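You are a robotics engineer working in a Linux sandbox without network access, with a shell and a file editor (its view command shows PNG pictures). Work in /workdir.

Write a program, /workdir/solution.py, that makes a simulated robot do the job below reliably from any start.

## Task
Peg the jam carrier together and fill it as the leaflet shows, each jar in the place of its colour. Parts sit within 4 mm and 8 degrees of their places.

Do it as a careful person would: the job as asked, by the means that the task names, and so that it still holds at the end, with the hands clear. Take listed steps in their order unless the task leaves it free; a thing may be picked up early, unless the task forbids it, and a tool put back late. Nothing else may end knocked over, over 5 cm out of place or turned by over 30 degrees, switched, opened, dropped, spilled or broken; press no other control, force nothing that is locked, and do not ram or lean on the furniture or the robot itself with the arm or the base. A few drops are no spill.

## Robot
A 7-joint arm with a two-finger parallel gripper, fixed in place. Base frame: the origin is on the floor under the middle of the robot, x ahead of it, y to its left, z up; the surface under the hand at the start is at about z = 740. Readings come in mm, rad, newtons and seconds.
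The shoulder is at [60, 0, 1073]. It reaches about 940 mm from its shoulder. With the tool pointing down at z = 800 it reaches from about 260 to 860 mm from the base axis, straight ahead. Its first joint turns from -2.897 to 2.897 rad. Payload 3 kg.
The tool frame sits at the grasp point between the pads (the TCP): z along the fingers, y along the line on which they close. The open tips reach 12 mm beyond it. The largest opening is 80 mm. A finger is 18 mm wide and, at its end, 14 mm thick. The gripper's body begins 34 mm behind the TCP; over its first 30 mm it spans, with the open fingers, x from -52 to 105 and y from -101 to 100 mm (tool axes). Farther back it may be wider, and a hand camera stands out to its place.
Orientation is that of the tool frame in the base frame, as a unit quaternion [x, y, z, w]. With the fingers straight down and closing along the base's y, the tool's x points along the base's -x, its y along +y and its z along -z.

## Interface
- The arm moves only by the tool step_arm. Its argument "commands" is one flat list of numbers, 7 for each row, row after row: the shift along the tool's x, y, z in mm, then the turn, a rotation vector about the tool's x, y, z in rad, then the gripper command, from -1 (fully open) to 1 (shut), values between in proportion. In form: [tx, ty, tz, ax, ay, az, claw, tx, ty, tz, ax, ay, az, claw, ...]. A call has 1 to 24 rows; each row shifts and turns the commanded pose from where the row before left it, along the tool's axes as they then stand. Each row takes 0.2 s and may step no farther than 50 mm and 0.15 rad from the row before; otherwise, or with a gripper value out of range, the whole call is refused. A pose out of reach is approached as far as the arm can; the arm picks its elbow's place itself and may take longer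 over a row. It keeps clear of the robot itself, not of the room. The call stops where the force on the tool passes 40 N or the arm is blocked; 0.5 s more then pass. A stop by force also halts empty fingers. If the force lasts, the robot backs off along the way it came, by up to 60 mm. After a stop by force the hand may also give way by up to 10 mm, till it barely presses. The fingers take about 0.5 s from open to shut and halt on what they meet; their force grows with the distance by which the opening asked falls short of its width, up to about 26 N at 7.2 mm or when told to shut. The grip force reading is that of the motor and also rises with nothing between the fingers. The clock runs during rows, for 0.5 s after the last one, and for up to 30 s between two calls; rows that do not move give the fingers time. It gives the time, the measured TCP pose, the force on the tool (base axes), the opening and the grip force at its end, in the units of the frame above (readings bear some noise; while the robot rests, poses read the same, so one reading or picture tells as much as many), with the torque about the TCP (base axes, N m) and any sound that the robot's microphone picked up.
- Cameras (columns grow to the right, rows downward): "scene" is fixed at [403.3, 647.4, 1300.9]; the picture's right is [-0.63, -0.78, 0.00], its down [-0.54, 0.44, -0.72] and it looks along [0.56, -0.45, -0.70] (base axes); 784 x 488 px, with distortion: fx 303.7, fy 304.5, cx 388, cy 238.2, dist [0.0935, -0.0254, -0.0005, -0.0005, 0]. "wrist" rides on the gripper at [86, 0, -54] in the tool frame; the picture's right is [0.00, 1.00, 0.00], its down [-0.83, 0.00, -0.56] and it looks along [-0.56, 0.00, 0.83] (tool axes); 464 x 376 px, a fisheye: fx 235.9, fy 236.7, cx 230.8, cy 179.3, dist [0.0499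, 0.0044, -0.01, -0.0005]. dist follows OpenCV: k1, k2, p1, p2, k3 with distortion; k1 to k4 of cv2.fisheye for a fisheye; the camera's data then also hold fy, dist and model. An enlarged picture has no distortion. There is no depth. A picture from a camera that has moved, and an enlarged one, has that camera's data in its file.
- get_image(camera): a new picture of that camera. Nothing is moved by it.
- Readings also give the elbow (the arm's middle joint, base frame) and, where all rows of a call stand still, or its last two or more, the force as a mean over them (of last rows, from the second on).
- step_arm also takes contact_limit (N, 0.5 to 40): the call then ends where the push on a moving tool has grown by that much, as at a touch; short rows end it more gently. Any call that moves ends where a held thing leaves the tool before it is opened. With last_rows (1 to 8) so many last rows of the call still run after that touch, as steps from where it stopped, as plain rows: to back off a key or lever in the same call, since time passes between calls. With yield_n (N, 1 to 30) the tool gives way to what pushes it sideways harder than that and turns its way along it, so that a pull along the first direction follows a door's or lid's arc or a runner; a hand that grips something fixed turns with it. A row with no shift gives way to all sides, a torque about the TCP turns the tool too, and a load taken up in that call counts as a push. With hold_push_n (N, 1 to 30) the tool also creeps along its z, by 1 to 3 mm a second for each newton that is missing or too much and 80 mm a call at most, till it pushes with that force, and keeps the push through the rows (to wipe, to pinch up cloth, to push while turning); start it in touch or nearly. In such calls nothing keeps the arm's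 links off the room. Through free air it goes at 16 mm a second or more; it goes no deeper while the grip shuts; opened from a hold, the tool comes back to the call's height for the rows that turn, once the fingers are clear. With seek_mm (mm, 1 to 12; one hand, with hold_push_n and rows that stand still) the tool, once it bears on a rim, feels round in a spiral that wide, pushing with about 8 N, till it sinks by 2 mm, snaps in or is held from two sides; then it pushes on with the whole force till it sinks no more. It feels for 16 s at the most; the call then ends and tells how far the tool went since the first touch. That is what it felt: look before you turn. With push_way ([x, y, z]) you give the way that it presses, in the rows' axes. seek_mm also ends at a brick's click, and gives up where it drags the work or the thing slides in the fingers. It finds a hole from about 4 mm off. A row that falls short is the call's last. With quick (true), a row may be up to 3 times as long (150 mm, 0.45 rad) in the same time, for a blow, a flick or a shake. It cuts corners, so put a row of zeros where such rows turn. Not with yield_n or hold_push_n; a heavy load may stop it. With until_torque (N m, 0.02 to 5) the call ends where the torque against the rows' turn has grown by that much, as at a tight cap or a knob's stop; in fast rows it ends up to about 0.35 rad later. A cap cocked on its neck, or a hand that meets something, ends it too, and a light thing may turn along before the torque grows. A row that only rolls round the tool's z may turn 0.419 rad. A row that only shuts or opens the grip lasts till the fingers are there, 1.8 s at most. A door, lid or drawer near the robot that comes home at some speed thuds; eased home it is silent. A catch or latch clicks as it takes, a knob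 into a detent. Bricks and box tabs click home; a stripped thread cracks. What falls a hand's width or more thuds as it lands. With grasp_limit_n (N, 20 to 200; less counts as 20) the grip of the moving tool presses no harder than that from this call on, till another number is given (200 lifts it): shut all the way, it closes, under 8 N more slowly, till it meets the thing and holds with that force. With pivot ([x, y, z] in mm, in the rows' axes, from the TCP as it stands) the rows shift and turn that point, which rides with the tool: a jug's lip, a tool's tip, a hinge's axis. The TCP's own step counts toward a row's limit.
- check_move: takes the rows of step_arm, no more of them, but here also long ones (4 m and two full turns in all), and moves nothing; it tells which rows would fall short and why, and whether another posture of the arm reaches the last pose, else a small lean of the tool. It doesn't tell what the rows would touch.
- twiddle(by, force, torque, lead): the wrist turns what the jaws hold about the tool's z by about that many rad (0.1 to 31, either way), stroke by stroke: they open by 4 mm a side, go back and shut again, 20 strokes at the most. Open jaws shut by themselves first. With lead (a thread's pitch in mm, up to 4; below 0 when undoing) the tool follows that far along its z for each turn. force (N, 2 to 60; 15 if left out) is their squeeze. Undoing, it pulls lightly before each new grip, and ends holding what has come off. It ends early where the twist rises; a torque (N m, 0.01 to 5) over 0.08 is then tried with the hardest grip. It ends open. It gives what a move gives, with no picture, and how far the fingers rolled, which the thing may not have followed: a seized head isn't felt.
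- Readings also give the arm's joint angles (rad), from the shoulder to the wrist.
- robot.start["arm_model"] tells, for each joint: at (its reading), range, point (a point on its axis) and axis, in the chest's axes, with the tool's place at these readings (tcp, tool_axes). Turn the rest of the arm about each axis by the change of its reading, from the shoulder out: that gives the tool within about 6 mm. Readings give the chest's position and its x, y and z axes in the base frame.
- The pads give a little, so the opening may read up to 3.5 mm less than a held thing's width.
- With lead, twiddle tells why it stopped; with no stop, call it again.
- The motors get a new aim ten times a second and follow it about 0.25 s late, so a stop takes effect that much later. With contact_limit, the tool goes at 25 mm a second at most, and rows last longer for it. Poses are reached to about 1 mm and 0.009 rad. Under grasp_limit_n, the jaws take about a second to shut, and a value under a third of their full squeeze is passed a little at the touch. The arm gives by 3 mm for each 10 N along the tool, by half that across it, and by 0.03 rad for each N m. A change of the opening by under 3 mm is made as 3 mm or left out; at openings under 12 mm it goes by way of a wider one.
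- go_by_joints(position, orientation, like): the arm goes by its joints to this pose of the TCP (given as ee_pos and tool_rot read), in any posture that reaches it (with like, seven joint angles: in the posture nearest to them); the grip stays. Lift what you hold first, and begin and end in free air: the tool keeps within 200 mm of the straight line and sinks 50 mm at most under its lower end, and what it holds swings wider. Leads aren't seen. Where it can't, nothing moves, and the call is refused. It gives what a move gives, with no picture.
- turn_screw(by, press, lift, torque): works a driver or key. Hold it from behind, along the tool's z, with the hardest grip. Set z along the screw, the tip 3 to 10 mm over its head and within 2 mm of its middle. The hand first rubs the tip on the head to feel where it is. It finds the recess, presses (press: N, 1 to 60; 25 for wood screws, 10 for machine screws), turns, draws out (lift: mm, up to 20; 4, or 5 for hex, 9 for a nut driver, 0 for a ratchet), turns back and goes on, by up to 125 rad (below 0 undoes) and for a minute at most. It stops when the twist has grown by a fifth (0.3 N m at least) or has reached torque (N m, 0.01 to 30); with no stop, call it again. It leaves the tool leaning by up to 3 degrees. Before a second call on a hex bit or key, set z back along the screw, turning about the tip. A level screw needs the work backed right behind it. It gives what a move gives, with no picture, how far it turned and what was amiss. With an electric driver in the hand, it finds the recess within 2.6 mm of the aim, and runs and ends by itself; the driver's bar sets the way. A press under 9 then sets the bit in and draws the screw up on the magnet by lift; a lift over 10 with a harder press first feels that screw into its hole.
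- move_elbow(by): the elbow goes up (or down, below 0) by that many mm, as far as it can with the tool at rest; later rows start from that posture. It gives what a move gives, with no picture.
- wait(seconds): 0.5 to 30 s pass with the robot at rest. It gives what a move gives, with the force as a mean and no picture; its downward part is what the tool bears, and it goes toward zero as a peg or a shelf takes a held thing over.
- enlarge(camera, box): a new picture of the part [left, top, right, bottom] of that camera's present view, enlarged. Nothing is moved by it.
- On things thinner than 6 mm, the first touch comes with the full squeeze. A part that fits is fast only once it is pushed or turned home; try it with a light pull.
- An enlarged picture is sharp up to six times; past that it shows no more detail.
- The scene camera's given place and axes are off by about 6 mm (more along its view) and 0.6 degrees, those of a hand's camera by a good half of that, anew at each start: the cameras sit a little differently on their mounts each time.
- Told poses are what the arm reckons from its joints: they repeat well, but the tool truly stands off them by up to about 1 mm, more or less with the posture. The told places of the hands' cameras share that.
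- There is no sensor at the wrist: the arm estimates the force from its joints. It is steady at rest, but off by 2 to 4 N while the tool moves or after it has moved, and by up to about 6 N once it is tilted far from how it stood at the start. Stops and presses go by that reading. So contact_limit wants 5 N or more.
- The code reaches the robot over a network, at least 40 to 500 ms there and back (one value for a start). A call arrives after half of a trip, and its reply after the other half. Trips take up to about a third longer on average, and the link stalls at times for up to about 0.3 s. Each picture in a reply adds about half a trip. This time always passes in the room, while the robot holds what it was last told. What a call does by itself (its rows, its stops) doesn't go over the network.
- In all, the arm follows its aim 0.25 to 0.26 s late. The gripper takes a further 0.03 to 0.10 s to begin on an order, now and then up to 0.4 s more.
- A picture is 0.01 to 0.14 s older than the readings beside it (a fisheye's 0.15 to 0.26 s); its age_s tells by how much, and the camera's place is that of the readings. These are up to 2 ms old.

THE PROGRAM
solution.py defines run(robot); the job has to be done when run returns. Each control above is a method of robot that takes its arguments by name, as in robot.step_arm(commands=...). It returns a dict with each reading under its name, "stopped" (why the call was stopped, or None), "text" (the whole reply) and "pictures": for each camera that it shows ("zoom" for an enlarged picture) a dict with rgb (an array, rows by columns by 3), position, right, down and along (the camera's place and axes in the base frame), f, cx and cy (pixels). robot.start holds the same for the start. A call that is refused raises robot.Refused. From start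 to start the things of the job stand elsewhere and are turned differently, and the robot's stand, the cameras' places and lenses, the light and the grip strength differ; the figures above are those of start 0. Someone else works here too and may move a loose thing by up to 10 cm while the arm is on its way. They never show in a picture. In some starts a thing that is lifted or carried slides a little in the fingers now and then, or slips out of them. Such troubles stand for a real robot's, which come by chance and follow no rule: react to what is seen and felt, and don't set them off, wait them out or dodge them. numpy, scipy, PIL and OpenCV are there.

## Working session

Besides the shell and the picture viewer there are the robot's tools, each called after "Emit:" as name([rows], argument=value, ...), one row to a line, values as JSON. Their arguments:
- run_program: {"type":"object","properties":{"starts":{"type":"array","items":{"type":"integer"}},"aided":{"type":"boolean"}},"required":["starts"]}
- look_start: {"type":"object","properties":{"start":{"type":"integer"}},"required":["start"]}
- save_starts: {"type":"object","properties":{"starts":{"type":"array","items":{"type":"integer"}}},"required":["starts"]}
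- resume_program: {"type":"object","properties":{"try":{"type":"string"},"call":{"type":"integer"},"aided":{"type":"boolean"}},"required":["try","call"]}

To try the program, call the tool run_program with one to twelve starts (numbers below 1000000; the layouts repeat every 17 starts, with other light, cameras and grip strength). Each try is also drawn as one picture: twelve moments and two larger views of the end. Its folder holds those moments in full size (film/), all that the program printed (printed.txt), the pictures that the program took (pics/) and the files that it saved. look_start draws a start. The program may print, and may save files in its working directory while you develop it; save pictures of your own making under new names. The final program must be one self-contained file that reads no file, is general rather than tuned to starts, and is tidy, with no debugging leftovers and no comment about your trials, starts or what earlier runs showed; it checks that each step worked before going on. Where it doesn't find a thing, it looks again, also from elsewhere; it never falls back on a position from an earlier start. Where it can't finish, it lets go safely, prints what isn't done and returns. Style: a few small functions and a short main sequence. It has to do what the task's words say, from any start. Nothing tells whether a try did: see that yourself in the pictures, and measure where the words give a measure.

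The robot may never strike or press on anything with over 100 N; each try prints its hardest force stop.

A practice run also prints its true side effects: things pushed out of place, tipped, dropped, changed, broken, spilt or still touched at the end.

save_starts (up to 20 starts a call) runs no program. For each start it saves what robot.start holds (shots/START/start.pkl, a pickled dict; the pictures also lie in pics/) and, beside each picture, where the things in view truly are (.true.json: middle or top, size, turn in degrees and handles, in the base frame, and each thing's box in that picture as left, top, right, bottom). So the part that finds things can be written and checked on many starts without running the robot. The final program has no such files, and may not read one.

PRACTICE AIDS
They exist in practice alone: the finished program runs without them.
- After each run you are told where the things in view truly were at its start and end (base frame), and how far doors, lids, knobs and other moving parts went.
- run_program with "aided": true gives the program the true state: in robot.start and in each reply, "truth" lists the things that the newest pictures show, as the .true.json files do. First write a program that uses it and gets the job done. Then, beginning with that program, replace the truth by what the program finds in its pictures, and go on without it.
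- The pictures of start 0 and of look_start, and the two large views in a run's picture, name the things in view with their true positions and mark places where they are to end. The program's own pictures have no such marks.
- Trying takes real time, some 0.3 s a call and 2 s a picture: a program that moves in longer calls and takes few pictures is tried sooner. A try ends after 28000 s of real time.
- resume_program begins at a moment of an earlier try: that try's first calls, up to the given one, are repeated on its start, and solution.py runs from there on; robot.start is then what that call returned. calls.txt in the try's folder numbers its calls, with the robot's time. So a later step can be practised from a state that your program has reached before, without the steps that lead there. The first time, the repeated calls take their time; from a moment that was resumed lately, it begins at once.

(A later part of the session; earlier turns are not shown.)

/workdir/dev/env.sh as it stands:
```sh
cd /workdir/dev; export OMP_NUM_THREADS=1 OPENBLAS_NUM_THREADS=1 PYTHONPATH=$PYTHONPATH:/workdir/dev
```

```bash
. /workdir/dev/env.sh; cat p7_look.py
```

```text
# ---------------------------------------------------------------- keeping track of things

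SURE = 0.55
FIRM = (0.3, 0.3, 0.3, 0.003, 0.003, 0.003)
SLID = (3, 0.4, 3, 0.005, 0.1, 0.005)
ASKEW = (10, 10, 10, 0.2, 0.2, 0.2)


def refit(shape, place, views, blockers, guesses, moves, step, spreads=(STANDING, STANDING), frame=None, lead=0.08):
    """Fits a shape where it is expected and where a search puts it; the search has to do clearly better."""
    stay = fit(shape, place, views, blockers, spreads[0], frame)
    jump = max((fit(shape, guess, views, blockers, spreads[1], frame)
                for guess in search(shape, guesses, views, moves, step, blockers)[:2]), key=lambda found: found[1])
    return jump if jump[1] > max(stay[1] + lead, SURE) else stay


def refit_standing(shape, place, views, blockers, radius=10):
    """Fits a shape that stands near a pose; a peg on the table may face any way."""
    step = radius / 7
    angles = [0] if shape is JAR else np.arange(-5, 6) * 1.4 * step / shape.radius
    if shape is PEG and place[2, 3] < TABLE + 1:
        angles = rad(np.arange(0, 180, 12))
    return refit(shape, place, views, blockers, yawed(place, angles), slides(radius, step), step)


def confirm(cell, thing, views, radius=10):
    """Corrects a standing thing's pose from pictures; returns whether they show it."""
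    place, score = refit_standing(thing.shape, thing.pose, views, cell.blockers(thing), radius)
    if score > SURE:
        thing.pose = place
    return score > SURE


def refit_seated(kind, home, views, blockers):
    """Fits a part at its seat, free to lie off it where it has play."""
    moves = np.array(list(product(*[np.arange(-(play // 1.3), play // 1.3 + 1) * 1.3 for play in kind.play])))
    spread = (*kind.play / 2, 1e-5, 1e-5, 1e-5)
    return refit(kind.shape, home, views, blockers, [home], moves @ home[:3, :3].T, 1.3, (spread, spread), home)


def detect(cell, chart, kind, count, shape=None):
    """Up to so many poses of things of a kind that the chart shows and that are not yet known."""
    shape, known, found = shape or kind.shape, cell.others(cell.held), []
    for rest, enough in zip(kind.rests, (0.36, 0.48, 0.48)):
        tries = []
        for merit, place in chart.scan(shape, rest, known, 2 * count + 4) if len(found) < count else ():
            views = [view for view in chart.views if view.shows(apply(place, shape.corners[::3])).any()]
            if views:
                place, score = refit_standing(shape, place, views, [(thing.shape, thing.pose) for thing in known])
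                tries.append((merit * score, place))
        for score, place in sorted(tries, key=lambda found: -found[0]):
            if score > enough and len(found) < count and gaps(shape, place[None], known).min(initial=0) > -4:
                found.append(place)
                known.append(Thing(kind, place, shape))
    return found


def blue_bearing(cell):
    """The bearing of the blue end boards, from the scene camera's first picture, or None."""
    picture = cell.arm.robot.start["pictures"]["scene"]
    hue, saturation, value = cv2.split(cv2.cvtColor(cv2.GaussianBlur(picture["rgb"], (0, 0), 1), cv2.COLOR_RGB2HSV))
    pixels = np.argwhere((hue > 85) & (hue < 115) & (saturation > 50) & (value > 25))[:, ::-1]
    points = View(picture, cell.arm.tool, 0, SimpleNamespace(pose=pose())).at_height(pixels, 80)
    points = points[abs(norm(points[:, :2], axis=1) - 600) < 350]
    return bearing(np.median(points, 0) - cell.arm.kinematics.shoulder) if len(points) > 40 else None


def sweep(cell):
    """Takes pictures over the whole table, from other places each time."""
    arm, views = cell.arm, []
    out, slant, offset = ((385, 28, 0), (560, 14, 12), (470, 24, -8))[cell.sweeps % 3]
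    ways = np.arange(-110, 111, 24) if cell.facing is None else np.degrees(cell.facing) + offset + np.arange(-48, 49, 24)
    ways = rad(np.clip(ways, -110, 110))
    cell.sweeps += 1
    for way in ways if arm.joints[0] < ways.mean() else ways[::-1]:
        camera = on_table(*arm.kinematics.shoulder[:2], way) @ shift(out, 0, 420) @ turn(Y * -rad(slant)) @ DOWN @ QUARTER
        with suppress(Trouble):
            cell.travel(camera @ inv(arm.camera))
            views.append(arm.picture())
    return views


def chart_of(views):
    centres = np.array([view.at_height(view.centre, 0) for view in views])
    return Chart(views, (centres.min(0) + centres.max(0)) / 2, 760)


def find_trough(cell, views):
    """Finds the trough, and by it roughly how the wrist camera sits; returns whether it is there."""
    for _, place in chart_of(views).scan(TROUGH, pose(), [], 2):
        cell.arm.mount.pose = pose()
        showing = [view for view in views if view.shows(apply(place, TROUGH.corners)).mean() > 0.7]
        if showing:
            place, score = fit(TROUGH, calibrate(cell.arm.mount, TROUGH, place, showing), showing)
            toward_purple = heading(bearing(place[:3, 3] - cell.arm.kinematics.shoulder) - rad(135))
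            cell.carrier = Thing(TROUGHS, place @ ENDS[int(place[:3, 0] @ toward_purple < 0)])
            if score > SURE:
                return True
    return False


def find_fixtures(cell, views):
    """Finds the trough, the rack with its parts and the leaflet; returns whether all are there."""
    cell.things, shoulder = [], cell.arm.kinematics.shoulder
    if not find_trough(cell, views):
        return False
    cell.things = [cell.carrier]
    racks = detect(cell, chart_of(views), RACKS, 1, FULL_RACK)
    guesses = [on_table(*cell.carrier.middle[:2], bearing(cell.carrier.middle - shoulder) - np.pi / 2)
               @ shift(x, y) @ turn(Z * rad(yaw)) for x in (-200, 0, 200) for y in (120, 280) for yaw in range(-40, 41, 2)]
    leaflet = search(LEAFLET, guesses, views, slides(130, 7), 7, most=100)[0]
    leaflet, score = fit(LEAFLET, leaflet, views, reaches=(8, 6, 4, 3, 2))
    for rack in racks:
        cell.things += [Thing(RACKS, rack), *[Thing(kind, rack @ slot) for kind, slot in RACKED], Thing(LEAFLETS, leaflet)]
        cell.facing = bearing(apply(rack, (-62, 0, 0)) - shoulder) - rad(38)
    return bool(racks) and score > 0.4


def calibrate_camera(cell):
    """Looks at the trough from four sides, to learn how the wrist camera sits; returns the pictures."""
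    trough, views = cell.carrier, []
    way = bearing(trough.middle - cell.arm.kinematics.shoulder)
    for side, distance, slant in ((0, 380, 20), (1.6, 330, 34), (-1.6, 330, 34), (0, 260, 10)):
        cell.look_at(trough.middle, distance, way + side * np.array([1, 0.7]), (slant, slant - 10, slant + 10))
        views.append(cell.arm.picture(apply(trough.pose, TROUGH.corners)))
    trough.pose = calibrate(cell.arm.mount, TROUGH, trough.pose, views)
    return views


def name_colours(cell, views):
    """Tells the jars apart by their lids: purple is the bluest, orange the least blue."""
    def blueness(jar):
        points = apply(jar.pose, slides(18, 3) + 66 * Z)
        _, green, blue = np.concatenate([view.sample(view.rgb, view.project(points))[
            view.shows(points, cell.blockers(jar))] for view in views]).mean(0)
        return blue / green

    for k, jar in enumerate(sorted(cell.all(JARS), key=blueness)):
        jar.colour = ("orange", "red", "purple")[k // 2]


def survey(cell):
    """Finds everything on the table; pegs that are hidden for now are marked as lost."""
    blue, views = blue_bearing(cell), []
    cell.facing = None if blue is None else blue - rad(38)
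    while not find_fixtures(cell, views := views + sweep(cell)):
        if cell.sweeps == 3:
            raise Trouble("I cannot find the trough, the rack and the leaflet")
        cell.facing = None if cell.sweeps == 2 else cell.facing
    close = calibrate_camera(cell)
    for thing in cell.others(cell.carrier):
        confirm(cell, thing, views)
    while True:
        chart = chart_of(views)
        for kind, count in ((BLOCKS, 1), (JARS, 6), (HANDLES, 1), (PEGS, 6)):
            cell.things += [Thing(kind, place) for place in detect(cell, chart, kind, count - len(cell.all(kind)))]
        if len(cell.all(JARS)) == 6 and cell.all(HANDLES) and (len(cell.all(PEGS)) == 6 or cell.sweeps > 1):
            break
        if cell.sweeps > 3:
            raise Trouble("I cannot find all the jars and the handle")
        views = views[-5:] + sweep(cell)
    name_colours(cell, views + close)
    corners = np.concatenate([apply(thing.pose, thing.shape.corners) for thing in cell.things])
    cell.outline = ConvexHull(corners[:, :2]).equations
    for _ in range(6 - len(cell.all(PEGS))):
        cell.things.append(Thing(PEGS, cell.all(RACKS)[0].pose))
        cell.things[-1].lost = True


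def seek(cell, thing, chart):
    """The best pose and score for a lost thing in a chart: upright or lying, on the table or on something low."""
    shape, views = thing.shape, chart.views
    known = [other for other in cell.others(cell.held) if other.kind not in (RACKS, BLOCKS)]
    blockers, found = [(other.shape, other.pose) for other in known], [(thing.pose, 0.0)]
    guesses = [(level, place) for rest, level in product(thing.kind.rests, (0, 15, 25))
               for _, place in chart.scan(shape, shift(z=level) @ rest, known, 2 if level else 4)]
    for level, guess in guesses + [(0, thing.pose), (5, shift(z=5) @ thing.pose)]:
        place, score = refit_standing(shape, guess, views, blockers, 20)
        askew, better = fit(shape, place, views, blockers, ASKEW, pose(apply(place, shape.middle)), (8, 6, 4, 3, 2, 1))
        found += [(place, 0 if level else score), (askew, better - 0.08)]
    return max((entry for entry in found if above_table(shape, entry[0][None])[0] > -2), key=lambda entry: entry[1])


def refind(cell, thing):
    """Searches for a lost thing, first around where it was last and then over the whole table."""
    thing.lost, spot, views = True, np.append(thing.middle[:2], TABLE), []
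    way = bearing(spot - cell.arm.kinematics.shoulder)
    for side in (0, 1.3, -1.3):
        with suppress(Trouble):
            cell.look_at(spot, 300 + thing.shape.radius / 2, way + side + np.array([0, 0.4, -0.4]), (25, 15, 38))
            views.append(cell.arm.picture())
    place, score = seek(cell, thing, Chart(views, spot, 220)) if views else (None, 0)
    found = [place] if score > SURE else []
    for _ in range(2):
        found = found or [place for place in detect(cell, chart_of(views + sweep(cell)), thing.kind, 1, thing.shape)
                          if cell.on_known_table(thing.shape, place[None], 120)[0]]
    if not found:
        raise Trouble(f"I cannot find the {thing.kind.name}")
    thing.pose, thing.lost = found[0], False


def locate(cell, thing):
    """Takes a close look at a thing, searches for it if it is not where it was, and returns it."""
    for _ in range(3):
        if thing.lost:
            refind(cell, thing)
        slants = (45, 35, 25) if thing.kind is PEGS else (30, 18, 42)
        cell.look_at(thing.middle, 250 + 0.6 * thing.shape.radius, slants=slants, subject=thing)
        if confirm(cell, thing, [cell.arm.picture(apply(thing.pose, thing.shape.corners), 22)]):
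            return thing
        thing.lost = True
    raise Trouble(f"I cannot make out the {thing.kind.name}")


def watch_hand(cell, view, in_free_air):
    """Corrects the grip for how the held part sits; in free air, where all of it shows, also for a long slide."""
    part, tool = cell.held, view.tool
    if not cell.holds():
        raise Trouble(f"the {part.kind.name} has slipped out of the fingers")
    place, blockers = tool @ inv(cell.grip), cell.blockers(part)
    if in_free_air:
        step = 2.5 / norm(part.shape.corners - cell.grip[:3, 3], axis=1).max()
        guesses = [tool @ turn(Y * angle) @ inv(cell.grip) for angle in np.arange(-0.35, 0.35, step)]
        place, score = refit(part.shape, place, [view], blockers, guesses,
                             slides(22, 1.3, tool[:3, 0], tool[:3, 2]), 1.3, (FIRM, SLID), tool, 0.17)
    else:
        place, score = fit(part.shape, place, [view], blockers, FIRM, tool)
    if score > SURE:
        part.pose, cell.grip = place, inv(place) @ tool
    slide = inv(cell.pinch.pose) @ cell.grip
    if in_free_air and (norm(slide[:3, 3]) > 4.5 or norm(rotvec(slide)) > 0.1):
        cell.pinch = cell.pinch._replace(pose=cell.grip)
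        raise Trouble(f"the {part.kind.name} has slid in the fingers")


def watch(cell, in_free_air=False):
    """Measures the held part and the carrier in one picture, and returns that picture."""
    carrier, arm = cell.carrier, cell.arm
    points = [apply(carrier.pose, carrier.shape.corners), [arm.tool[:3, 3]]]
    if cell.held:
        points.append(apply(arm.tool @ inv(cell.grip), cell.held.shape.corners))
    view = arm.picture(np.concatenate(points), 20)
    if cell.held:
        watch_hand(cell, view, in_free_air)
    place, score = refit_standing(carrier.shape, carrier.pose, [view], cell.blockers(carrier))
    if score < 0.7:
        place, score = refit_standing(carrier.shape, place, [view], cell.blockers(carrier), 30)
    if score < SURE:
        carrier.lost = True
        raise Trouble("the carrier is not where it was")
    carrier.pose = place
    return view


def tip_miss(cell, frame, end):
    """How far the handle's tip is beside and over the slot at one end, by a close-up; None if they do not show."""
    board, other = frame @ shift(end, 0, -132), (BOARD, frame @ shift(-end, 0, -132))
    view = cell.arm.picture(apply(board, box(0, 0, -28, 28, 118, 168)))
    place, spread = view.tool @ inv(cell.grip), (0.01, 3, 3, 1e-5, 1e-5, 1e-5)
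    moves, hinge = slides(7, 0.5, frame[:3, 1], frame[:3, 2]), pose(view.tool[:3, 3], frame[:3, :3])
    board, seen = refit(BOARD, board, [view], [other, (HANDLE, place)], [board], moves, 0.5, (spread, spread), board)
    guesses = [hinge @ turn(Y * angle) @ inv(hinge) @ place for angle in np.arange(-4, 5) * 0.012]
    place, shown = refit(HANDLE, place, [view], [other], guesses, moves, 0.5, (spread, spread), frame)
    return (apply(inv(board) @ place, (-143, 0, 6)) - 138 * Z) * (Y + Z) if min(seen, shown) > 0.4 else None
```

```bash
. /workdir/dev/env.sh; cat p8_main.py; cat hooks.py build.sh x.py ed.py env.sh
```

```text
# ---------------------------------------------------------------- taking and putting down

def withdraw(cell):
    """Opens the fingers and takes them straight up."""
    arm = cell.arm
    if cell.held:
        cell.held.pose, cell.held = arm.tool @ inv(cell.grip), None
    cell.trail = []
    arm.jaws(cell.pinch.width + GAPE)
    arm.go(shift(z=20) @ arm.aim, pace=6)
    arm.go(shift(z=HOVER - 20) @ arm.aim)


def grasp(cell, thing, grip):
    """Hovers over a thing, makes sure that it is still there, and grips it."""
    arm, cell.pinch, cell.latest = cell.arm, grip, thing
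    arm.jaws(grip.width + GAPE)
    cell.travel(shift(z=HOVER) @ thing.pose @ grip.pose)
    view = arm.picture(apply(thing.pose, thing.shape.corners), 20)
    place, score = fit(thing.shape, thing.pose, [view], cell.blockers(thing))
    if score < 0.5:
        raise Trouble(f"the {thing.kind.name} is not where it was")
    thing.pose = cell.origin = place
    arm.go(shift(z=25) @ place @ grip.pose, pace=16)
    arm.follow([place @ grip.pose], pace=5, contact_limit=8)
    arrived = norm((place @ grip.pose - arm.tool)[:3, 3]) < 3.5
    if arrived:
        arm.jaws(0)
    if not arrived or not cell.holds():
        withdraw(cell)
        raise Trouble(f"the fingers missed the {thing.kind.name}")
    cell.held, cell.grip = thing, grip.pose


def pick(cell, thing, plan):
    thing.pose = plan.start
    grasp(cell, thing, plan.grip)
    cell.arm.go(shift(z=20) @ cell.arm.aim, pace=6)
    cell.arm.go(shift(z=HOVER - 20) @ cell.arm.aim, pace=15)


def put_down(cell, place):
    """Stands the held thing on the table; a spot where that fails is shunned next time."""
    arm, thing, cell.shunned = cell.arm, cell.held, place[:2, 3]
    cell.travel(shift(z=HOVER + 20) @ place @ cell.grip)
    watch_hand(cell, arm.picture(), True)
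    arm.go(shift(z=25) @ place @ cell.grip, pace=16)
    arm.go(shift(z=5) @ place @ cell.grip, pace=5, contact_limit=8)
    arm.follow([shift(z=-0.4) @ place @ cell.grip], pace=2, contact_limit=6)
    withdraw(cell)
    thing.pose, cell.shunned = shift(z=-above_table(thing.shape, place[None])[0]) @ place, np.zeros(2)


def topple(cell, handle):
    """Strokes a handle that lies on its edge over onto its face, with the shut fingers."""
    arm, face = cell.arm, on_table(*handle.middle[:2], bearing(handle.pose[:3, 0]))
    face = min((face @ end for end in ENDS), key=lambda end: norm(rotvec(inv(arm.aim) @ end @ DOWN)))
    arm.jaws(0)
    arm.go(face @ shift(0, -26, 60) @ DOWN, pace=16)
    arm.go(face @ shift(0, -26, 25) @ DOWN, face @ shift(0, -20, 25) @ DOWN, face @ shift(0, -2, 33) @ DOWN,
           face @ shift(0, -2, 40) @ DOWN, pace=4, contact_limit=10)
    arm.go(shift(z=HOVER) @ arm.aim)
    handle.pose = face @ shift(y=17)


def movable(cell, waiting):
    return [thing for thing in cell.things if thing.kind in LOOSE and thing not in waiting]


def set_aside(cell, thing, waiting=(), onward=None):
    """Puts a thing on a free spot, or first does so with a thing that is in the way of that."""
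    takes = rate_lifting(cell, thing, thing.pose, cell.others(thing), movable(cell, waiting))
    plan = plan_aside(cell, thing, thing.kind.grips, takes, onward)
    if not plan:
        raise Trouble(f"I find no way to shift the {thing.kind.name}")
    if plan.in_way:
        return set_aside(cell, locate(cell, plan.in_way[0]), (*waiting, thing))
    pick(cell, thing, plan)
    put_down(cell, plan.end)
    if thing.kind is HANDLES and thing.pose[2, 2] < 0.5:
        topple(cell, thing)


def fetch(cell, thing, paths):
    """Picks a thing up in a grip that suits one of the paths, and returns where that path ends."""
    kind = thing.kind
    for _ in range(8):
        locate(cell, thing)
        things, loose = cell.others(thing), movable(cell, ())
        puts = rate(cell, kind.grips, paths, things, loose)
        plan = cheapest(kind.grips, rate_lifting(cell, thing, thing.pose, things, loose), puts)
        if min(put.cost for put in puts) == np.inf:
            raise Trouble(f"the hand cannot get to the place of the {kind.name}")
        if plan.cost == np.inf:
            set_aside(cell, thing, onward=puts)
        elif plan.in_way:
            set_aside(cell, locate(cell, plan.in_way[0]), (thing,))
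        else:
            pick(cell, thing, plan)
            return plan.end
    raise Trouble(f"I cannot get at the {kind.name}")


# ---------------------------------------------------------------- fitting parts in

def advance(cell, target):
    """Brings the held part to a pose in the carrier's frame, correcting by sight; returns whether it got there."""
    arm, part = cell.arm, cell.held
    for limit in (10, 16, 24):
        before = cell.carrier.pose
        stopped = arm.follow([before @ target @ cell.grip @ inv(arm.tool) @ arm.aim], pace=5, contact_limit=limit)
        watch(cell)
        miss = apart(part.shape, part.pose, cell.carrier.pose @ target)
        shoved = norm((cell.carrier.pose - before)[:3, 3]) > 6
        if miss < 1.2 + part.shape.radius / 250 or (stopped or shoved) and miss > 7:
            break
    return miss < 2.2 + part.shape.radius / 100


def enter(cell, last, target):
    """One stage of the way in; where the part meets a rim, it feels round for the opening."""
    cell.trail.append(last)
    if advance(cell, target):
        return True
    for probe in cell.held.kind.probes:
        ways = [cell.carrier.pose @ way @ cell.grip for way in (last, last @ probe)]
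        cell.arm.follow(ways, pace=5, contact_limit=20)
        if advance(cell, target @ probe):
            cell.grip = probe @ cell.grip
            return True
    return False


def sight(cell, seat, end):
    """Lines the handle's tip up with the slot at one end; for the far one it turns about the near one."""
    for _ in range(5):
        frame = cell.carrier.pose @ seat
        miss = tip_miss(cell, frame, end)
        if miss is None or norm(miss) < 0.7:
            return
        hinge = frame @ shift(108, 0, 6)
        move = shift(*-miss) if end > 0 else turn(np.cross(X, miss) / 202)
        cell.arm.follow([hinge @ move @ inv(hinge) @ cell.arm.aim], pace=3, contact_limit=15)


def push(cell, seat, goal):
    """Slides the handle straight along the carrier till it is so far from its seat; returns whether it got there."""
    for _ in range(3):
        frame = cell.carrier.pose @ seat
        to_go = goal - (inv(frame) @ cell.held.pose)[0, 3]
        cell.arm.follow([shift(*frame[:3, 0] * to_go) @ cell.arm.aim], pace=5, contact_limit=15)
        watch(cell)
        miss = abs(goal - (inv(cell.carrier.pose @ seat) @ cell.held.pose)[0, 3])
        if not 1.2 < miss < 5:
            break
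    return miss < 5


def thread(cell, seat):
    """Runs the handle through both slots; returns whether it is home."""
    for end, stops, depth in ((108, (265,), 248), (-108, (140, 49), 19)):
        for stop in stops:
            advance(cell, seat @ shift(stop))
            cell.trail.append(seat @ shift(stop))
        for _ in range(4):
            sight(cell, seat, end)
            if push(cell, seat, depth):
                break
            push(cell, seat, stop)
        else:
            return False
    return push(cell, seat, 0)


def back_out(cell):
    """Takes the held part back out of the carrier, the way it came; lets go of one that is stuck."""
    while cell.trail:
        if not advance(cell, cell.trail.pop()) and not cell.trail:
            if gaps(cell.held.shape, cell.held.pose[None], [cell.carrier])[0, 0] < 2:
                withdraw(cell)
                raise Trouble(f"the {cell.latest.kind.name} is stuck")


def insert(cell, seat):
    """Takes the held part along its route into a seat; where it sticks, backs out and aims afresh."""
    kind = cell.held.kind
    route = [seat @ way for way in kind.route]
    cell.travel(cell.carrier.pose @ route[0] @ cell.grip)
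    for _ in range(2):
        watch(cell, True)
        cell.arm.go(cell.carrier.pose @ route[0] @ cell.grip, pace=16)
        cell.trail = route[:1] if kind is HANDLES else []
        if thread(cell, seat) if kind is HANDLES else all(enter(cell, *stage) for stage in zip(route, route[1:])):
            return
        back_out(cell)
    raise Trouble(f"the {kind.name} did not go in")


def off_seat(cell, part, seat):
    return norm(part.middle - apply(cell.carrier.pose @ seat, part.shape.middle))


def release(cell, seat):
    """Lets go of a part and checks that it stays in its seat; if it has shifted, grips it again and eases it home."""
    part = cell.held
    for _ in range(3):
        withdraw(cell)
        view = watch(cell)
        part.pose, score = refit_seated(part.kind, cell.carrier.pose @ seat, [view], cell.blockers(part))
        if score < SURE:
            part.pose = cell.carrier.pose @ seat
            locate(cell, part)
        if off_seat(cell, part, seat) < 2.8:
            return
        if score < SURE:
            break
        grasp(cell, part, cell.pinch)
        push(cell, seat, 0) if part.kind is HANDLES else advance(cell, seat)
    raise Trouble(f"the {part.kind.name} does not stay in its place")


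# ---------------------------------------------------------------- the job

def make_room(cell):
    """Clears a site on which the arm can work at both ends of the trough, and puts the trough there."""
    cell.site = cell.site or choose_site(cell)
    while in_way := [thing for thing in movable(cell, ()) if not thing.lost and obstructs(cell, thing)]:
        set_aside(cell, locate(cell, max(in_way, key=lambda thing: thing.shape.bounds[1, 2])))
    if apart(TROUGH, cell.carrier.pose, cell.site.pose) > 5:
        put_down(cell, fetch(cell, cell.carrier, [lifting(cell.site.pose)]))
        cell.site.pose = locate(cell, cell.carrier).pose


def install(cell, kind, colour, seats):
    """One step of the leaflet: fetches a part of a kind, the one last handled or else the handiest, and seats it."""
    carrier, seat = cell.carrier, seats[0]

    def effort(thing):
        takes = rate_lifting(cell, thing, thing.pose, cell.others(thing), movable(cell, ()))
        return 99 * thing.lost + min(20, *(take.cost for take in takes)) + off_seat(cell, thing, seat) / 100

    if carrier.lost:
        locate(cell, carrier)
    parts = [thing for thing in cell.all(kind) if thing.colour == colour]
    part = cell.latest if cell.latest in parts else min(parts, key=effort)
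    cell.site.pose = start = carrier.pose
    if off_seat(cell, part, seat) > 15 or off_seat(cell, locate(cell, part), seat) > 3:
        seat = inv(start) @ fetch(cell, part, [entering(kind, start @ seat) for seat in seats])
        insert(cell, seat)
        release(cell, seat)
    cell.things.remove(part)
    cell.seated.append((kind, seat))
    carrier.shape = joined([(carrier.shape, pose()), (kind.shape, seat)])


def recover(cell):
    """After a mishap: puts down what the hand holds, or finds what has slipped out of it."""
    arm, thing = cell.arm, cell.held
    if thing and not cell.holds():
        fall = (arm.tool @ inv(cell.grip) - cell.origin)[:2, 3]
        thing.pose, thing.lost, cell.held, cell.trail = shift(*fall) @ cell.origin, True, None, []
        arm.go(shift(z=HOVER) @ arm.aim, pace=5, contact_limit=15)
        locate(cell, thing)
    elif thing:
        back_out(cell)
        for drop in (0, 4, 12):
            if plan := plan_aside(cell, thing, [cell.pinch], [Option(0, None, [])], drop=drop):
                return put_down(cell, plan.end)
        raise Trouble(f"there is no room to put the {thing.kind.name} down")


def persist(cell, step, *arguments):
    """Does a step, and tries it again after a mishap."""
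    for attempts_left in range(9, -1, -1):
        try:
            recover(cell)
            return step(cell, *arguments)
        except Trouble as trouble:
            if not attempts_left:
                raise
            print(f"{trouble}; trying again")


def inspect(cell):
    """A last look from both ends and from the front; returns the names of parts that are not in their seats."""
    carrier, views = cell.carrier, []
    for way in (np.pi, 0, np.pi / 2):
        with suppress(Trouble):
            cell.look_at(carrier.middle, 380, bearing(carrier.pose[:3, 0]) + way + np.array([0, 0.4, -0.4]), (30, 20, 10))
            views.append(cell.arm.picture(apply(carrier.pose, carrier.shape.corners)))
    if not views or not confirm(cell, carrier, views):
        raise Trouble("I cannot see the finished carrier")
    parts, amiss = [(kind.shape, carrier.pose @ seat) for kind, seat in cell.seated], []
    for k, (kind, seat) in enumerate(cell.seated):
        place, score = refit_seated(kind, carrier.pose @ seat, views, [(TROUGH, carrier.pose)] + parts[:k] + parts[k + 1:])
        if score < 0.4 or off_seat(cell, Thing(kind, place), seat) > 4:
            amiss.append(kind.name)
    return amiss


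def let_go(cell):
    """Puts a held thing down, on a free spot or else on what is under it, and lifts the hand clear."""
    arm = cell.arm
    with suppress(Trouble):
        if cell.held and cell.holds():
            recover(cell)
    if cell.held and cell.holds():
        height = above_table(cell.held.shape, (arm.aim @ inv(cell.grip))[None])[0]
        arm.follow([shift(z=-height) @ arm.aim], pace=5, contact_limit=6)
        arm.jaws(cell.pinch.width + GAPE)
    arm.follow([shift(z=max(0, TABLE + 300 - arm.aim[2, 3])) @ arm.aim], contact_limit=15)


def run(robot):
    cell = Cell(robot)
    try:
        survey(cell)
        persist(cell, make_room)
        for step in STEPS:
            persist(cell, install, *step)
        amiss = inspect(cell)
        print("Not seen in its place: " + ", ".join(amiss) if amiss else "The carrier is pegged together and filled.")
    except Trouble as trouble:
        left = [f"{colour} {kind.name}".strip() for kind, colour, _ in STEPS[len(cell.seated):]]
        print(f"{trouble}. Not done: {', '.join(left) or 'the last check'}.")
    let_go(cell)

# ---- DEV ONLY: logging
G=globals(); T0=time.time(); CELL=[None]; NC=[0]; KINDS={k.name:k for k in (TROUGHS,BOARDS,JARS,HANDLES,RACKS,BLOCKS,LEAFLETS,SHORTS,LONGS,PEGS)}
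LAST={}
import builtins
def log(*a): builtins.print(*a,file=open('log.txt','a'))
def print(*a,**k): log('!!',*a); builtins.print(LAST.get('n'),*a,flush=True)
def f1(a): return '['+' '.join('%.1f'%x for x in a)+']'
def hook(name,before=None,after=None):
    f=G[name]
    def g(*a,**k):
        s=before(*a,**k) if before else None
        r=f(*a,**k)
        if after: after(s,r,*a,**k)
        return r
    G[name]=g
def _fit(s,r,shape,place,views,*a,**k): LAST['v']=views[0]; LAST['fit']=r[1]
hook('fit',None,_fit)
def _refit(s,r,*a,**k): LAST['s']=r[1]; LAST['p']=r[0]
hook('refit',None,_refit)
def _confirm(s,r,cell,thing,views,*a):
    if len(views)==1: log('  look',thing.kind.name,thing.colour,f1(rel(s,LAST['p'])),'%.2f'%LAST['s'],'#%d'%draw(views[0],[(thing.shape,LAST['p'])],'look'))
hook('confirm',lambda c,t,*a:t.pose,_confirm)
hook('pick',lambda c,t,p:log('PICK',t.kind.name,t.colour,'grip',[g is p.grip for g in t.kind.grips].index(True),'cost %.1f'%p.cost,'at',f1(t.middle[:2]),'call',NC[0]))
def _grasped(s,r,cell,t,g): log('  hover %.2f'%LAST['fit'],f1(rel(s,t.pose)[[0,1,5]]),'#%d'%draw(LAST['v'],[(t.shape,t.pose)],'hover'),'\n  width %.1f'%cell.arm.width)
hook('grasp',lambda c,t,g:t.pose,_grasped)
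hook('put_down',lambda c,p:log(' PUT at',f1(p[:2,3])))
def _wh2(cell,v,free):
    dump(cell,v); r=_WH(cell,v,free)
    if not free: LAST['s']=LAST['fit']
    LAST['hand']='hand %s %.2f'%(f1(rel(cell.grip,cell.pinch.pose)),LAST['s'])
    if sys._getframe(1).f_code.co_name!='watch': log('  ',LAST['hand'],'#%d'%draw(v,[(cell.held.shape,LAST['p'])],'hand'))
    return r
def dump(cell,v,**extra):
    pickle.dump(dict(**extra,view={k:x for k,x in v.__dict__.items() if k not in('tones','hand')},width=cell.arm.width,grip=cell.grip,pinch=cell.pinch and cell.pinch.pose,
        things=[(t.kind.name,t.pose,t.colour,t.lost) for t in cell.things],held=cell.things.index(cell.held) if cell.held else None,seated=list(LAST.get('seated',[])),truth=LAST.get('truth')),open('v%03d.pkl'%_n[0],'wb'))
_WH=watch_hand; watch_hand=_wh2
_W=watch
def watch(cell,*a):
    old=cell.carrier.pose; LAST['hand']=''
    try: v=_W(cell,*a)
    except Trouble: log('  carrier %.2f'%LAST['s'],'#%d'%draw(LAST['v'],[(cell.carrier.shape,old)],'bad')); raise
    h=cell.held; r=cell.arm.reading
    log('  ',LAST['hand'],'car',f1(rel(old,cell.carrier.pose)[[0,1,5]]),'%.2f'%LAST['s'],'at',f1(rel(cell.carrier.pose@LAST['seat'],h.pose)) if h else '','F',f1(r['wrist_force']),'#%d'%draw(v,[(cell.carrier.shape,cell.carrier.pose)]+([(h.shape,h.pose)] if h else []),'watch'))
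    if LAST.get('truth'): log('      ',truth_line(cell))
    return v
hook('insert',lambda c,seat,*a:LAST.update(seat=seat))
hook('back_out',lambda c:log('  BACK',len(c.trail)))
def _rs(s,r,kind,home,views,bl):
    if len(views)==1: log('  seated',f1(rel(home,r[0])[:3]),'%.2f'%r[1],'#%d'%draw(views[0],[(kind.shape,r[0])],'seated'))
    else: LAST.setdefault('insp',[]).append('%s(%.2f)'%(f1(rel(home,r[0])[:3]),r[1])); LAST['V']=views
hook('refit_seated',None,_rs)
_TM=tip_miss
def tip_miss(cell,frame,end):
    f0=G['refit']; R=[]
    def f(*a,**k): r=f0(*a,**k); R.append(r); return r
    G['refit']=f
    try: m=_TM(cell,frame,end)
    finally: G['refit']=f0
    v=LAST['v']; dump(cell,v,frame=frame,end=end)
    log('  tip',None if m is None else f1(m[1:]),'board',f1(rel(frame@shift(end,0,-132),R[0][0])[1:3]),'%.2f %.2f'%(R[0][1],R[1][1]),'F',f1(cell.arm.reading['wrist_force']),'#%d'%draw(v,[(BOARD,R[0][0]),(HANDLE,R[1][0])],'tip'))
    if LAST.get('truth'): log('      ',truth_line(cell))
    return m
hook('seek',None,lambda s,r,c,t,ch:log('  seek %.2f'%r[1],f1(rel(t.pose,r[0])),'#%d'%draw(ch.views[0],[(t.shape,r[0])],'seek')))
hook('refind',lambda c,t:log('REFIND',t.kind.name),lambda s,r,c,t:log('  found',f1(rel(pose(),t.pose))))
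hook('choose_site',None,lambda s,r,c:log('site',f1(rel(c.carrier.pose,r.pose))))
hook('survey',None,lambda s,r,c:log('survey',c.sweeps,[t.kind.name[:3]+t.colour[:1]+'?'*t.lost for t in c.things[7:]],'mount',f1(rel(pose(),c.arm.mount.pose))))
_F=Arm.follow
def _follow(self,*a,**k):
    r=_F(self,*a,**k)
    if r: log('  stop:',r[:90],f1(self.reading['wrist_force']),'call',NC[0])
    return r
Arm.follow=_follow
def save(cell,tag):
    a=cell.arm; cur={k:v for k,v in a.__dict__.items() if k not in('robot','kinematics','reading','lens')}; cur['mount']=a.mount.pose
    pickle.dump(dict(arm=cur,things=[(t.kind.name,t.pose,t.colour,t.lost) for t in cell.things],site=cell.site.pose if cell.site else None,
        rest={k:v for k,v in cell.__dict__.items() if k in('facing','sweeps','outline')},seated=list(LAST.get('seated',[])),call=NC[0],n=tag,
        clock=a.reading['clock'],start=LAST['start0']),open(f'state{tag}.pkl','wb'))
def find_state(start):
    import glob
    best=None
    for f in sorted(glob.glob('/workdir/runs/*/state*.pkl')):
        d=pickle.load(open(f,'rb')); e=norm(d['arm']['aim'][:3,3]-start['ee_pos'])+abs(d.get('clock',start['clock']+.5)-start['clock'])
        if e<3 and (best is None or e<=best[0]+1e-6): best=(e,f,d)
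    _,f,d=best; log('RESUME',f)
    d.setdefault('n',int(f.split('state')[-1][:-4]))
    if 'start' not in d: d['start']=pickle.load(open('/workdir/shots/%s/start.pkl'%f.split('_start')[1].split('/')[0].split('_')[0],'rb'))
    return d
def _survey(cell):
    d=LAST.get('resume')
    if not d: return _S(cell)
    a=cell.arm; a.reading=LAST['now']
    for k,v in d['arm'].items():
        if k=='mount': a.mount.pose=v
        else: setattr(a,k,v)
    for n,p,c,l in d['things']:
        t=Thing(KINDS[n],p); t.colour,t.lost=c,l; cell.things.append(t)
    cell.carrier=cell.things[0]; cell.__dict__.update(d['rest'])
    if d['site'] is not None: cell.site=Thing(TROUGHS,d['site'],FINISHED)
    LAST['seated']=list(d['seated'])
    for n,seat in d['seated']: restore(cell,KINDS[n],seat)
def restore(cell,kind,seat): cell.seated.append((kind,seat)); cell.carrier.shape=joined([(cell.carrier.shape,pose()),(kind.shape,seat)])
_S=survey; survey=_survey
_P=persist
def persist(cell,step,*a):
    n=LAST['n']=LAST.get('n',-1)+1
    if LAST.get('resume') and n<LAST['resume']['n']: return
    if n>=LAST.get('stop',99): raise SystemExit
    save(cell,n); log('== STEP',n,a[0].name if a and isinstance(a[0],Kind) else step.__name__,'call',NC[0],'real %d'%(time.time()-T0),'clock %d'%cell.arm.reading['clock'])
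    r=_P(cell,step,*a)
    if a and isinstance(a[0],Kind): LAST.setdefault('seated',[]).append((a[0].name,cell.seated[-1][1]))
    return r
def truth_line(cell):
    T=LAST.get('truth') or []; tr=[t for t in T if t['name']=='carrier trough']
    if not tr: return ''
    P=on_table(*tr[0]['centre'][:2],rad(tr[0]['yaw'])); C=cell.carrier.pose
    if P[:3,0]@C[:3,0]<0: P=P@ENDS[1]
    out='TRUE car '+f1(rel(C,P)[[0,1,5]])+' t%d'%tr[0]['tilt']; P=pose(P[:3,3],C[:3,:3])
    for t in T:
        q=apply(inv(P),t['centre'])
        if t is not tr[0] and abs(q[0])<170 and abs(q[1])<70 and ('jar' not in t['name']):
            out+=' %s%s y%d t%d'%(t['name'][:3],f1(q),(t['yaw']-np.degrees(bearing(C[:3,0]))+45)%90-45,t['tilt']) if not(t['name'].endswith('divider') or t['name']=='peg' and q[2]<60) or LAST['n']<16 else ''
    return out
hook('inspect',None,lambda s,r,c:log('INSPECT',*LAST['insp'],'#',[draw(v,[],'end') for v in LAST['V']]))
class Counting:
    def __init__(s,r):
        s.r=r; s.start=r.start; s.Refused=r.Refused
        if r.start['clock']>0:
            d=LAST['resume']=find_state(r.start); LAST['now']=r.start; s.start=d['start']; s.start['pictures']['wrist']['rgb']=np.zeros((376,464,3),np.uint8); NC[0]=d['call']
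        LAST['start0']=dict(s.start,pictures={k:dict(v,rgb=None) for k,v in s.start['pictures'].items()})
    def __getattr__(s,n):
        f=getattr(s.r,n)
        def g(**k):
            r=f(**k); NC[0]+=1
            if n=='enlarge': LAST['truth']=r.get('truth')
            return r
        return g
_RUN=run
def run(robot):
    try: _RUN(Counting(robot))
    except SystemExit: pass
    except Exception as e: traceback.print_exc(file=open('trace.txt','w')); print('EXC',repr(e)[:150],[f.name for f in traceback.extract_tb(e.__traceback__)][-7:])
    print('END real %d'%(time.time()-T0),'calls',NC[0])
cd /workdir/dev; cat p[1-8]_*.py > clean.py; cat clean.py dbg.py > core.py; cat core.py hooks.py $1 > ../solution.py
LAST['stop']=4
def recover(cell): raise SystemExit
def sub(f,a,b):
    s=open(f).read(); assert s.count(a)==1,(f,a,s.count(a)); open(f,'w').write(s.replace(a,b))
def between(f,a,b,new):
    s=open(f).read(); i=s.index(a); j=s.index(b,i) if b else len(s); open(f,'w').write(s[:i]+new+s[j:])
cd /workdir/dev; export OMP_NUM_THREADS=1 OPENBLAS_NUM_THREADS=1 PYTHONPATH=$PYTHONPATH:/workdir/dev
```

```bash
cd /workdir; cut -c1-200 runs/022_start3/log.txt | tail -n +121 | head -90
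```

```text
       TRUE car [-2.0 0.7 0.4] t0 end[-112.3 -0.7 81.0] y0 t3 end[109.6 -0.7 81.0] y0 t0 han[18.8 -1.5 138.0] y0 t0
   hand [2.0 0.0 1.4 -0.0 3.3 0.3] 0.65 car [-0.2 0.5 -0.2] 0.84 at [0.3 -0.6 -1.0 -0.1 0.1 0.1] F [0.5 0.0 0.6] #59
       TRUE car [-1.8 0.3 0.5] t0 end[-112.2 -1.0 81.0] y0 t3 end[109.6 -0.4 81.0] y0 t0 han[0.5 -0.9 138.0] y0 t0
    car [0.1 0.2 -0.0] 0.82 at  F [-1.9 1.0 0.7] #60
       TRUE car [-1.9 0.1 0.6] t0 end[-112.2 -1.0 81.0] y0 t3 end[109.6 -0.3 81.0] y0 t0 han[0.5 -0.9 138.0] y0 t0
  seated [0.3 -0.5 0.0] 0.97 #61
== STEP 17 peg call 766 real 1425 clock 1072
  look peg  [-0.9 1.2 0.0 0.0 -0.0 -3.9] 0.91 #62
PICK peg  grip 1 cost 1.9 at [-37.8 654.4] call 770
  hover 0.98 [-0.8 0.4 1.4] #63 
  width 15.0
   hand [1.7 0.2 -0.3 -0.0 3.3 0.0] 0.98 car [0.0 -0.3 -0.2] 0.81 at [17.6 0.3 90.4 -0.2 -3.3 -0.0] F [-0.9 0.9 -0.6] #64
       TRUE car [-2.0 0.4 0.7] t0 end[-112.2 -1.4 81.0] y0 t3 end[109.6 0.0 81.0] y0 t0 han[0.5 -0.9 138.0] y0 t0 peg[138.7 0.6 238.0] y0 t1
   hand [1.7 0.2 -0.3 -0.0 3.3 0.0] 0.88 car [-0.0 -0.1 0.2] 0.82 at [2.0 -0.7 25.4 -0.2 -0.2 -0.4] F [-0.6 0.7 -0.9] #65
       TRUE car [-1.9 0.6 0.5] t0 end[-112.2 -1.0 81.0] y0 t3 end[109.6 -0.4 81.0] y0 t0 han[0.5 -0.9 138.0] y0 t0 peg[123.5 -1.0 174.0] y0 t2
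   hand [1.7 0.0 -0.3 -0.0 3.3 -0.0] 0.94 car [-0.3 -0.1 0.1] 0.81 at [0.7 -0.6 12.4 -0.2 -0.1 0.1] F [-0.6 -0.1 -0.1] #66
       TRUE car [-1.6 0.6 0.4] t0 end[-113.1 -1.3 81.0] y0 t3 end[108.7 -1.0 81.0] y0 t1 han[-0.4 -1.3 138.0] y0 t0 peg[122.1 -0.8 161.0] y0 t2
   hand [1.7 0.1 -0.3 -0.0 3.3 -0.0] 0.90 car [-0.3 0.2 0.0] 0.82 at [0.1 0.7 1.1 0.2 -0.1 0.1] F [-0.7 -0.6 2.9] #67
       TRUE car [-1.4 0.5 0.4] t0 end[-108.7 -1.2 81.0] y0 t0 end[108.2 -0.2 81.0] y0 t1 han[-0.9 -0.5 137.0] y0 t0 peg[121.7 0.0 149.0] y0 t2
   hand [1.7 0.1 -0.3 -0.0 3.3 -0.0] 0.91 car [0.0 0.5 -0.2] 0.85 at [0.6 0.3 1.0 0.4 -0.0 0.3] F [-0.4 -0.2 4.1] #68
       TRUE car [-1.4 -0.1 0.6] t0 end[-108.7 -1.5 81.0] y0 t0 end[108.7 -0.7 81.0] y0 t1 han[-0.9 -0.5 137.0] y0 t0 peg[121.7 0.4 149.0] y0 t2
    car [0.2 -0.3 0.0] 0.81 at  F [-0.5 0.5 -0.7] #69
       TRUE car [-1.6 0.3 0.6] t0 end[-108.7 -1.5 81.0] y0 t0 end[108.7 -0.7 81.0] y0 t1 han[-0.9 -0.5 137.0] y0 t0 peg[121.7 0.4 149.0] y0 t0
  seated [-0.0 0.0 1.7] 0.98 #70
== STEP 18 peg call 801 real 1526 clock 1131
  look peg  [-1.2 1.7 0.0 -0.0 -0.0 2.3] 0.94 #71
PICK peg  grip 1 cost 1.4 at [-94.7 672.2] call 805
  hover 0.99 [0.3 -0.0 0.9] #72 
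  width 15.0
!! the arm stopped: the held thing left the tool; the commanded pose is now the measured one; trying again
REFIND peg
  seek 0.49 [-25.0 -10.5 7.0 82.5 -42.7 -42.7] #73
!! I cannot find the peg; trying again
REFIND peg
  seek 0.50 [-24.1 -10.2 7.0 82.2 -43.5 -43.5] #74
!! I cannot find the peg; trying again
REFIND peg
  seek 0.49 [-27.3 -7.6 5.2 76.1 -29.4 -41.2] #75
  found [406.5 498.5 740.0 -0.0 0.0 151.6]
  look peg  [-2.0 1.2 -0.0 0.0 -0.0 -5.7] 0.25 #76
REFIND peg
  seek 0.76 [189.1 59.5 7.2 120.8 13.0 -120.8] #77
  found [211.9 536.1 747.2 12.7 89.3 -12.7]
  look peg  [0.0 -0.0 0.0 0.0 0.0 0.0] 0.00 #78
REFIND peg
  seek 0.45 [-19.5 111.5 -59.4 15.6 -5.4 16.2] #79
  found [-87.7 608.9 747.0 26.7 112.4 112.4]
  look peg  [1.2 -0.0 0.9 0.0 0.0 0.0] 0.64 #80
PICK peg  grip 23 cost 4.2 at [-76.6 633.5] call 962
  hover 0.59 [0.4 0.0 0.0] #81 
  width 14.4
 PUT at [446.3 362.0]
   hand [0.0 -0.1 -0.0 0.0 -0.0 0.0] 0.85 #82
  look peg  [0.5 0.6 0.0 0.0 0.0 88.0] 0.95 #83
PICK peg  grip 1 cost 1.4 at [446.9 361.5] call 990
  hover 0.96 [-0.1 -0.3 1.7] #84 
  width 15.0
  stop: stopped in row 5: the held thing left the tool; the commanded pose is now the measured one [0.0 0.6 0.6] call 1000
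!! the arm stopped: stopped in row 5: the held thing left the tool; the commanded pose is now the measured one; trying again
REFIND peg
  seek 0.96 [56.7 -144.2 7.2 87.6 55.3 -87.6] #85
  found [395.2 507.8 747.2 -48.5 80.2 48.5]
  look peg  [-0.0 0.7 7.6 -0.1 -0.0 0.0] 0.45 #86
REFIND peg
  seek 0.80 [7.2 -113.1 -105.3 52.9 -78.3 -52.9] #87
  found [446.5 362.0 740.0 -0.0 -0.0 -5.8]
  look peg  [0.5 -0.1 0.0 0.0 0.0 1.9] 0.95 #88
  look peg  [0.0 0.0 0.0 0.0 0.0 -0.0] 0.95 #89
PICK peg  grip 1 cost 1.4 at [447.0 361.9] call 1029
  hover 0.97 [-0.2 -0.4 1.1] #90 
  width 15.0
   hand [-0.1 -0.2 -0.1 0.0 -0.0 -0.0] 0.92 car [-0.9 -0.9 0.0] 0.84 at [13.0 -0.5 89.9 -0.1 0.1 -0.1] F [-0.3 -0.3 0.2] #91
       TRUE car [-0.7 1.2 0.6] t0 end[-108.7 -1.5 81.0] y0 t0 end[108.7 -0.8 81.0] y0 t1 han[-0.9 -0.5 137.0] y0 t0 peg[121.7 0.4 149.0] y0 t0 peg[-136.0 -1.1 239.0] y0 t0
   hand [-0.1 -0.5 -0.1 0.0 -0.0 -0.0] 0.80 car [0.0 -0.0 -0.0] 0.83 at [1.5 0.2 25.9 0.1 -0.3 -0.0] F [-0.9 1.3 1.1] #92
       TRUE car [-0.7 1.2 0.6] t0 end[-108.7 -1.5 81.0] y0 t0 end[108.7 -0.7 81.0] y0 t1 han[-0.9 -0.5 137.0] y0 t0 peg[121.7 0.4 149.0] y0 t0 peg[-124.3 -1.8 175.0] y0 t0
   hand [-0.1 -0.4 -0.2 0.0 -0.0 -0.0] 0.86 car [0.1 0.1 0.0] 0.82 at [0.5 0.4 13.1 0.0 0.1 -0.1] F [0.2 0.2 1.2] #93
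       TRUE car [-0.8 1.1 0.6] t0 end[-108.7 -1.4 81.0] y0 t0 end[108.7 -0.8 81.0] y0 t1 han[-0.4 -1.3 137.0] y0 t0 peg[121.7 0.3 149.0] y0 t0 peg[-123.4 -1.2 162.0] y0 t0
   hand [-0.1 -0.5 -0.2 0.0 -0.0 -0.0] 0.88 car [0.1 -0.0 -0.0] 0.81 at [0.2 0.4 0.1 0.0 0.1 -0.1] F [-0.6 0.0 3.6] #94
       TRUE car [-1.0 1.1 0.6] t0 end[-108.7 -1.5 81.0] y0 t0 end[108.7 -0.7 81.0] y0 t0 han[-0.9 -0.5 137.0] y0 t0 peg[121.7 0.4 149.0] y0 t0 peg[-123.4 -1.3 149.0] y0 t0
    car [-0.0 -0.0 0.1] 0.84 at  F [0.2 0.2 1.6] #95
       TRUE car [-0.9 1.2 0.5] t0 end[-108.7 -1.4 81.0] y0 t0 end[108.7 -0.9 81.0] y0 t0 han[-0.4 -1.3 137.0] y0 t0 peg[121.7 0.2 149.0] y0 t0 peg[-123.0 -2.0 149.0] y0 t0
  seated [0.0 0.2 0.5] 0.89 #96
INSPECT [1.3 -0.2 -0.1](0.90) [0.6 0.0 0.0](0.90) [0.1 -0.2 0.5](0.68) [-0.0 0.0 1.2](0.60) [0.1 0.0 0.3](0.65) [0.3 -0.1 0.6](0.69) [-0.2 0.1 0.9](0.80) [0.2 -0.1 0.5](0.71) [0.1 -0.1 1.0](0.71) [0.7
!! The carrier is pegged together and filled.
!! END real 2112 calls 1067
```

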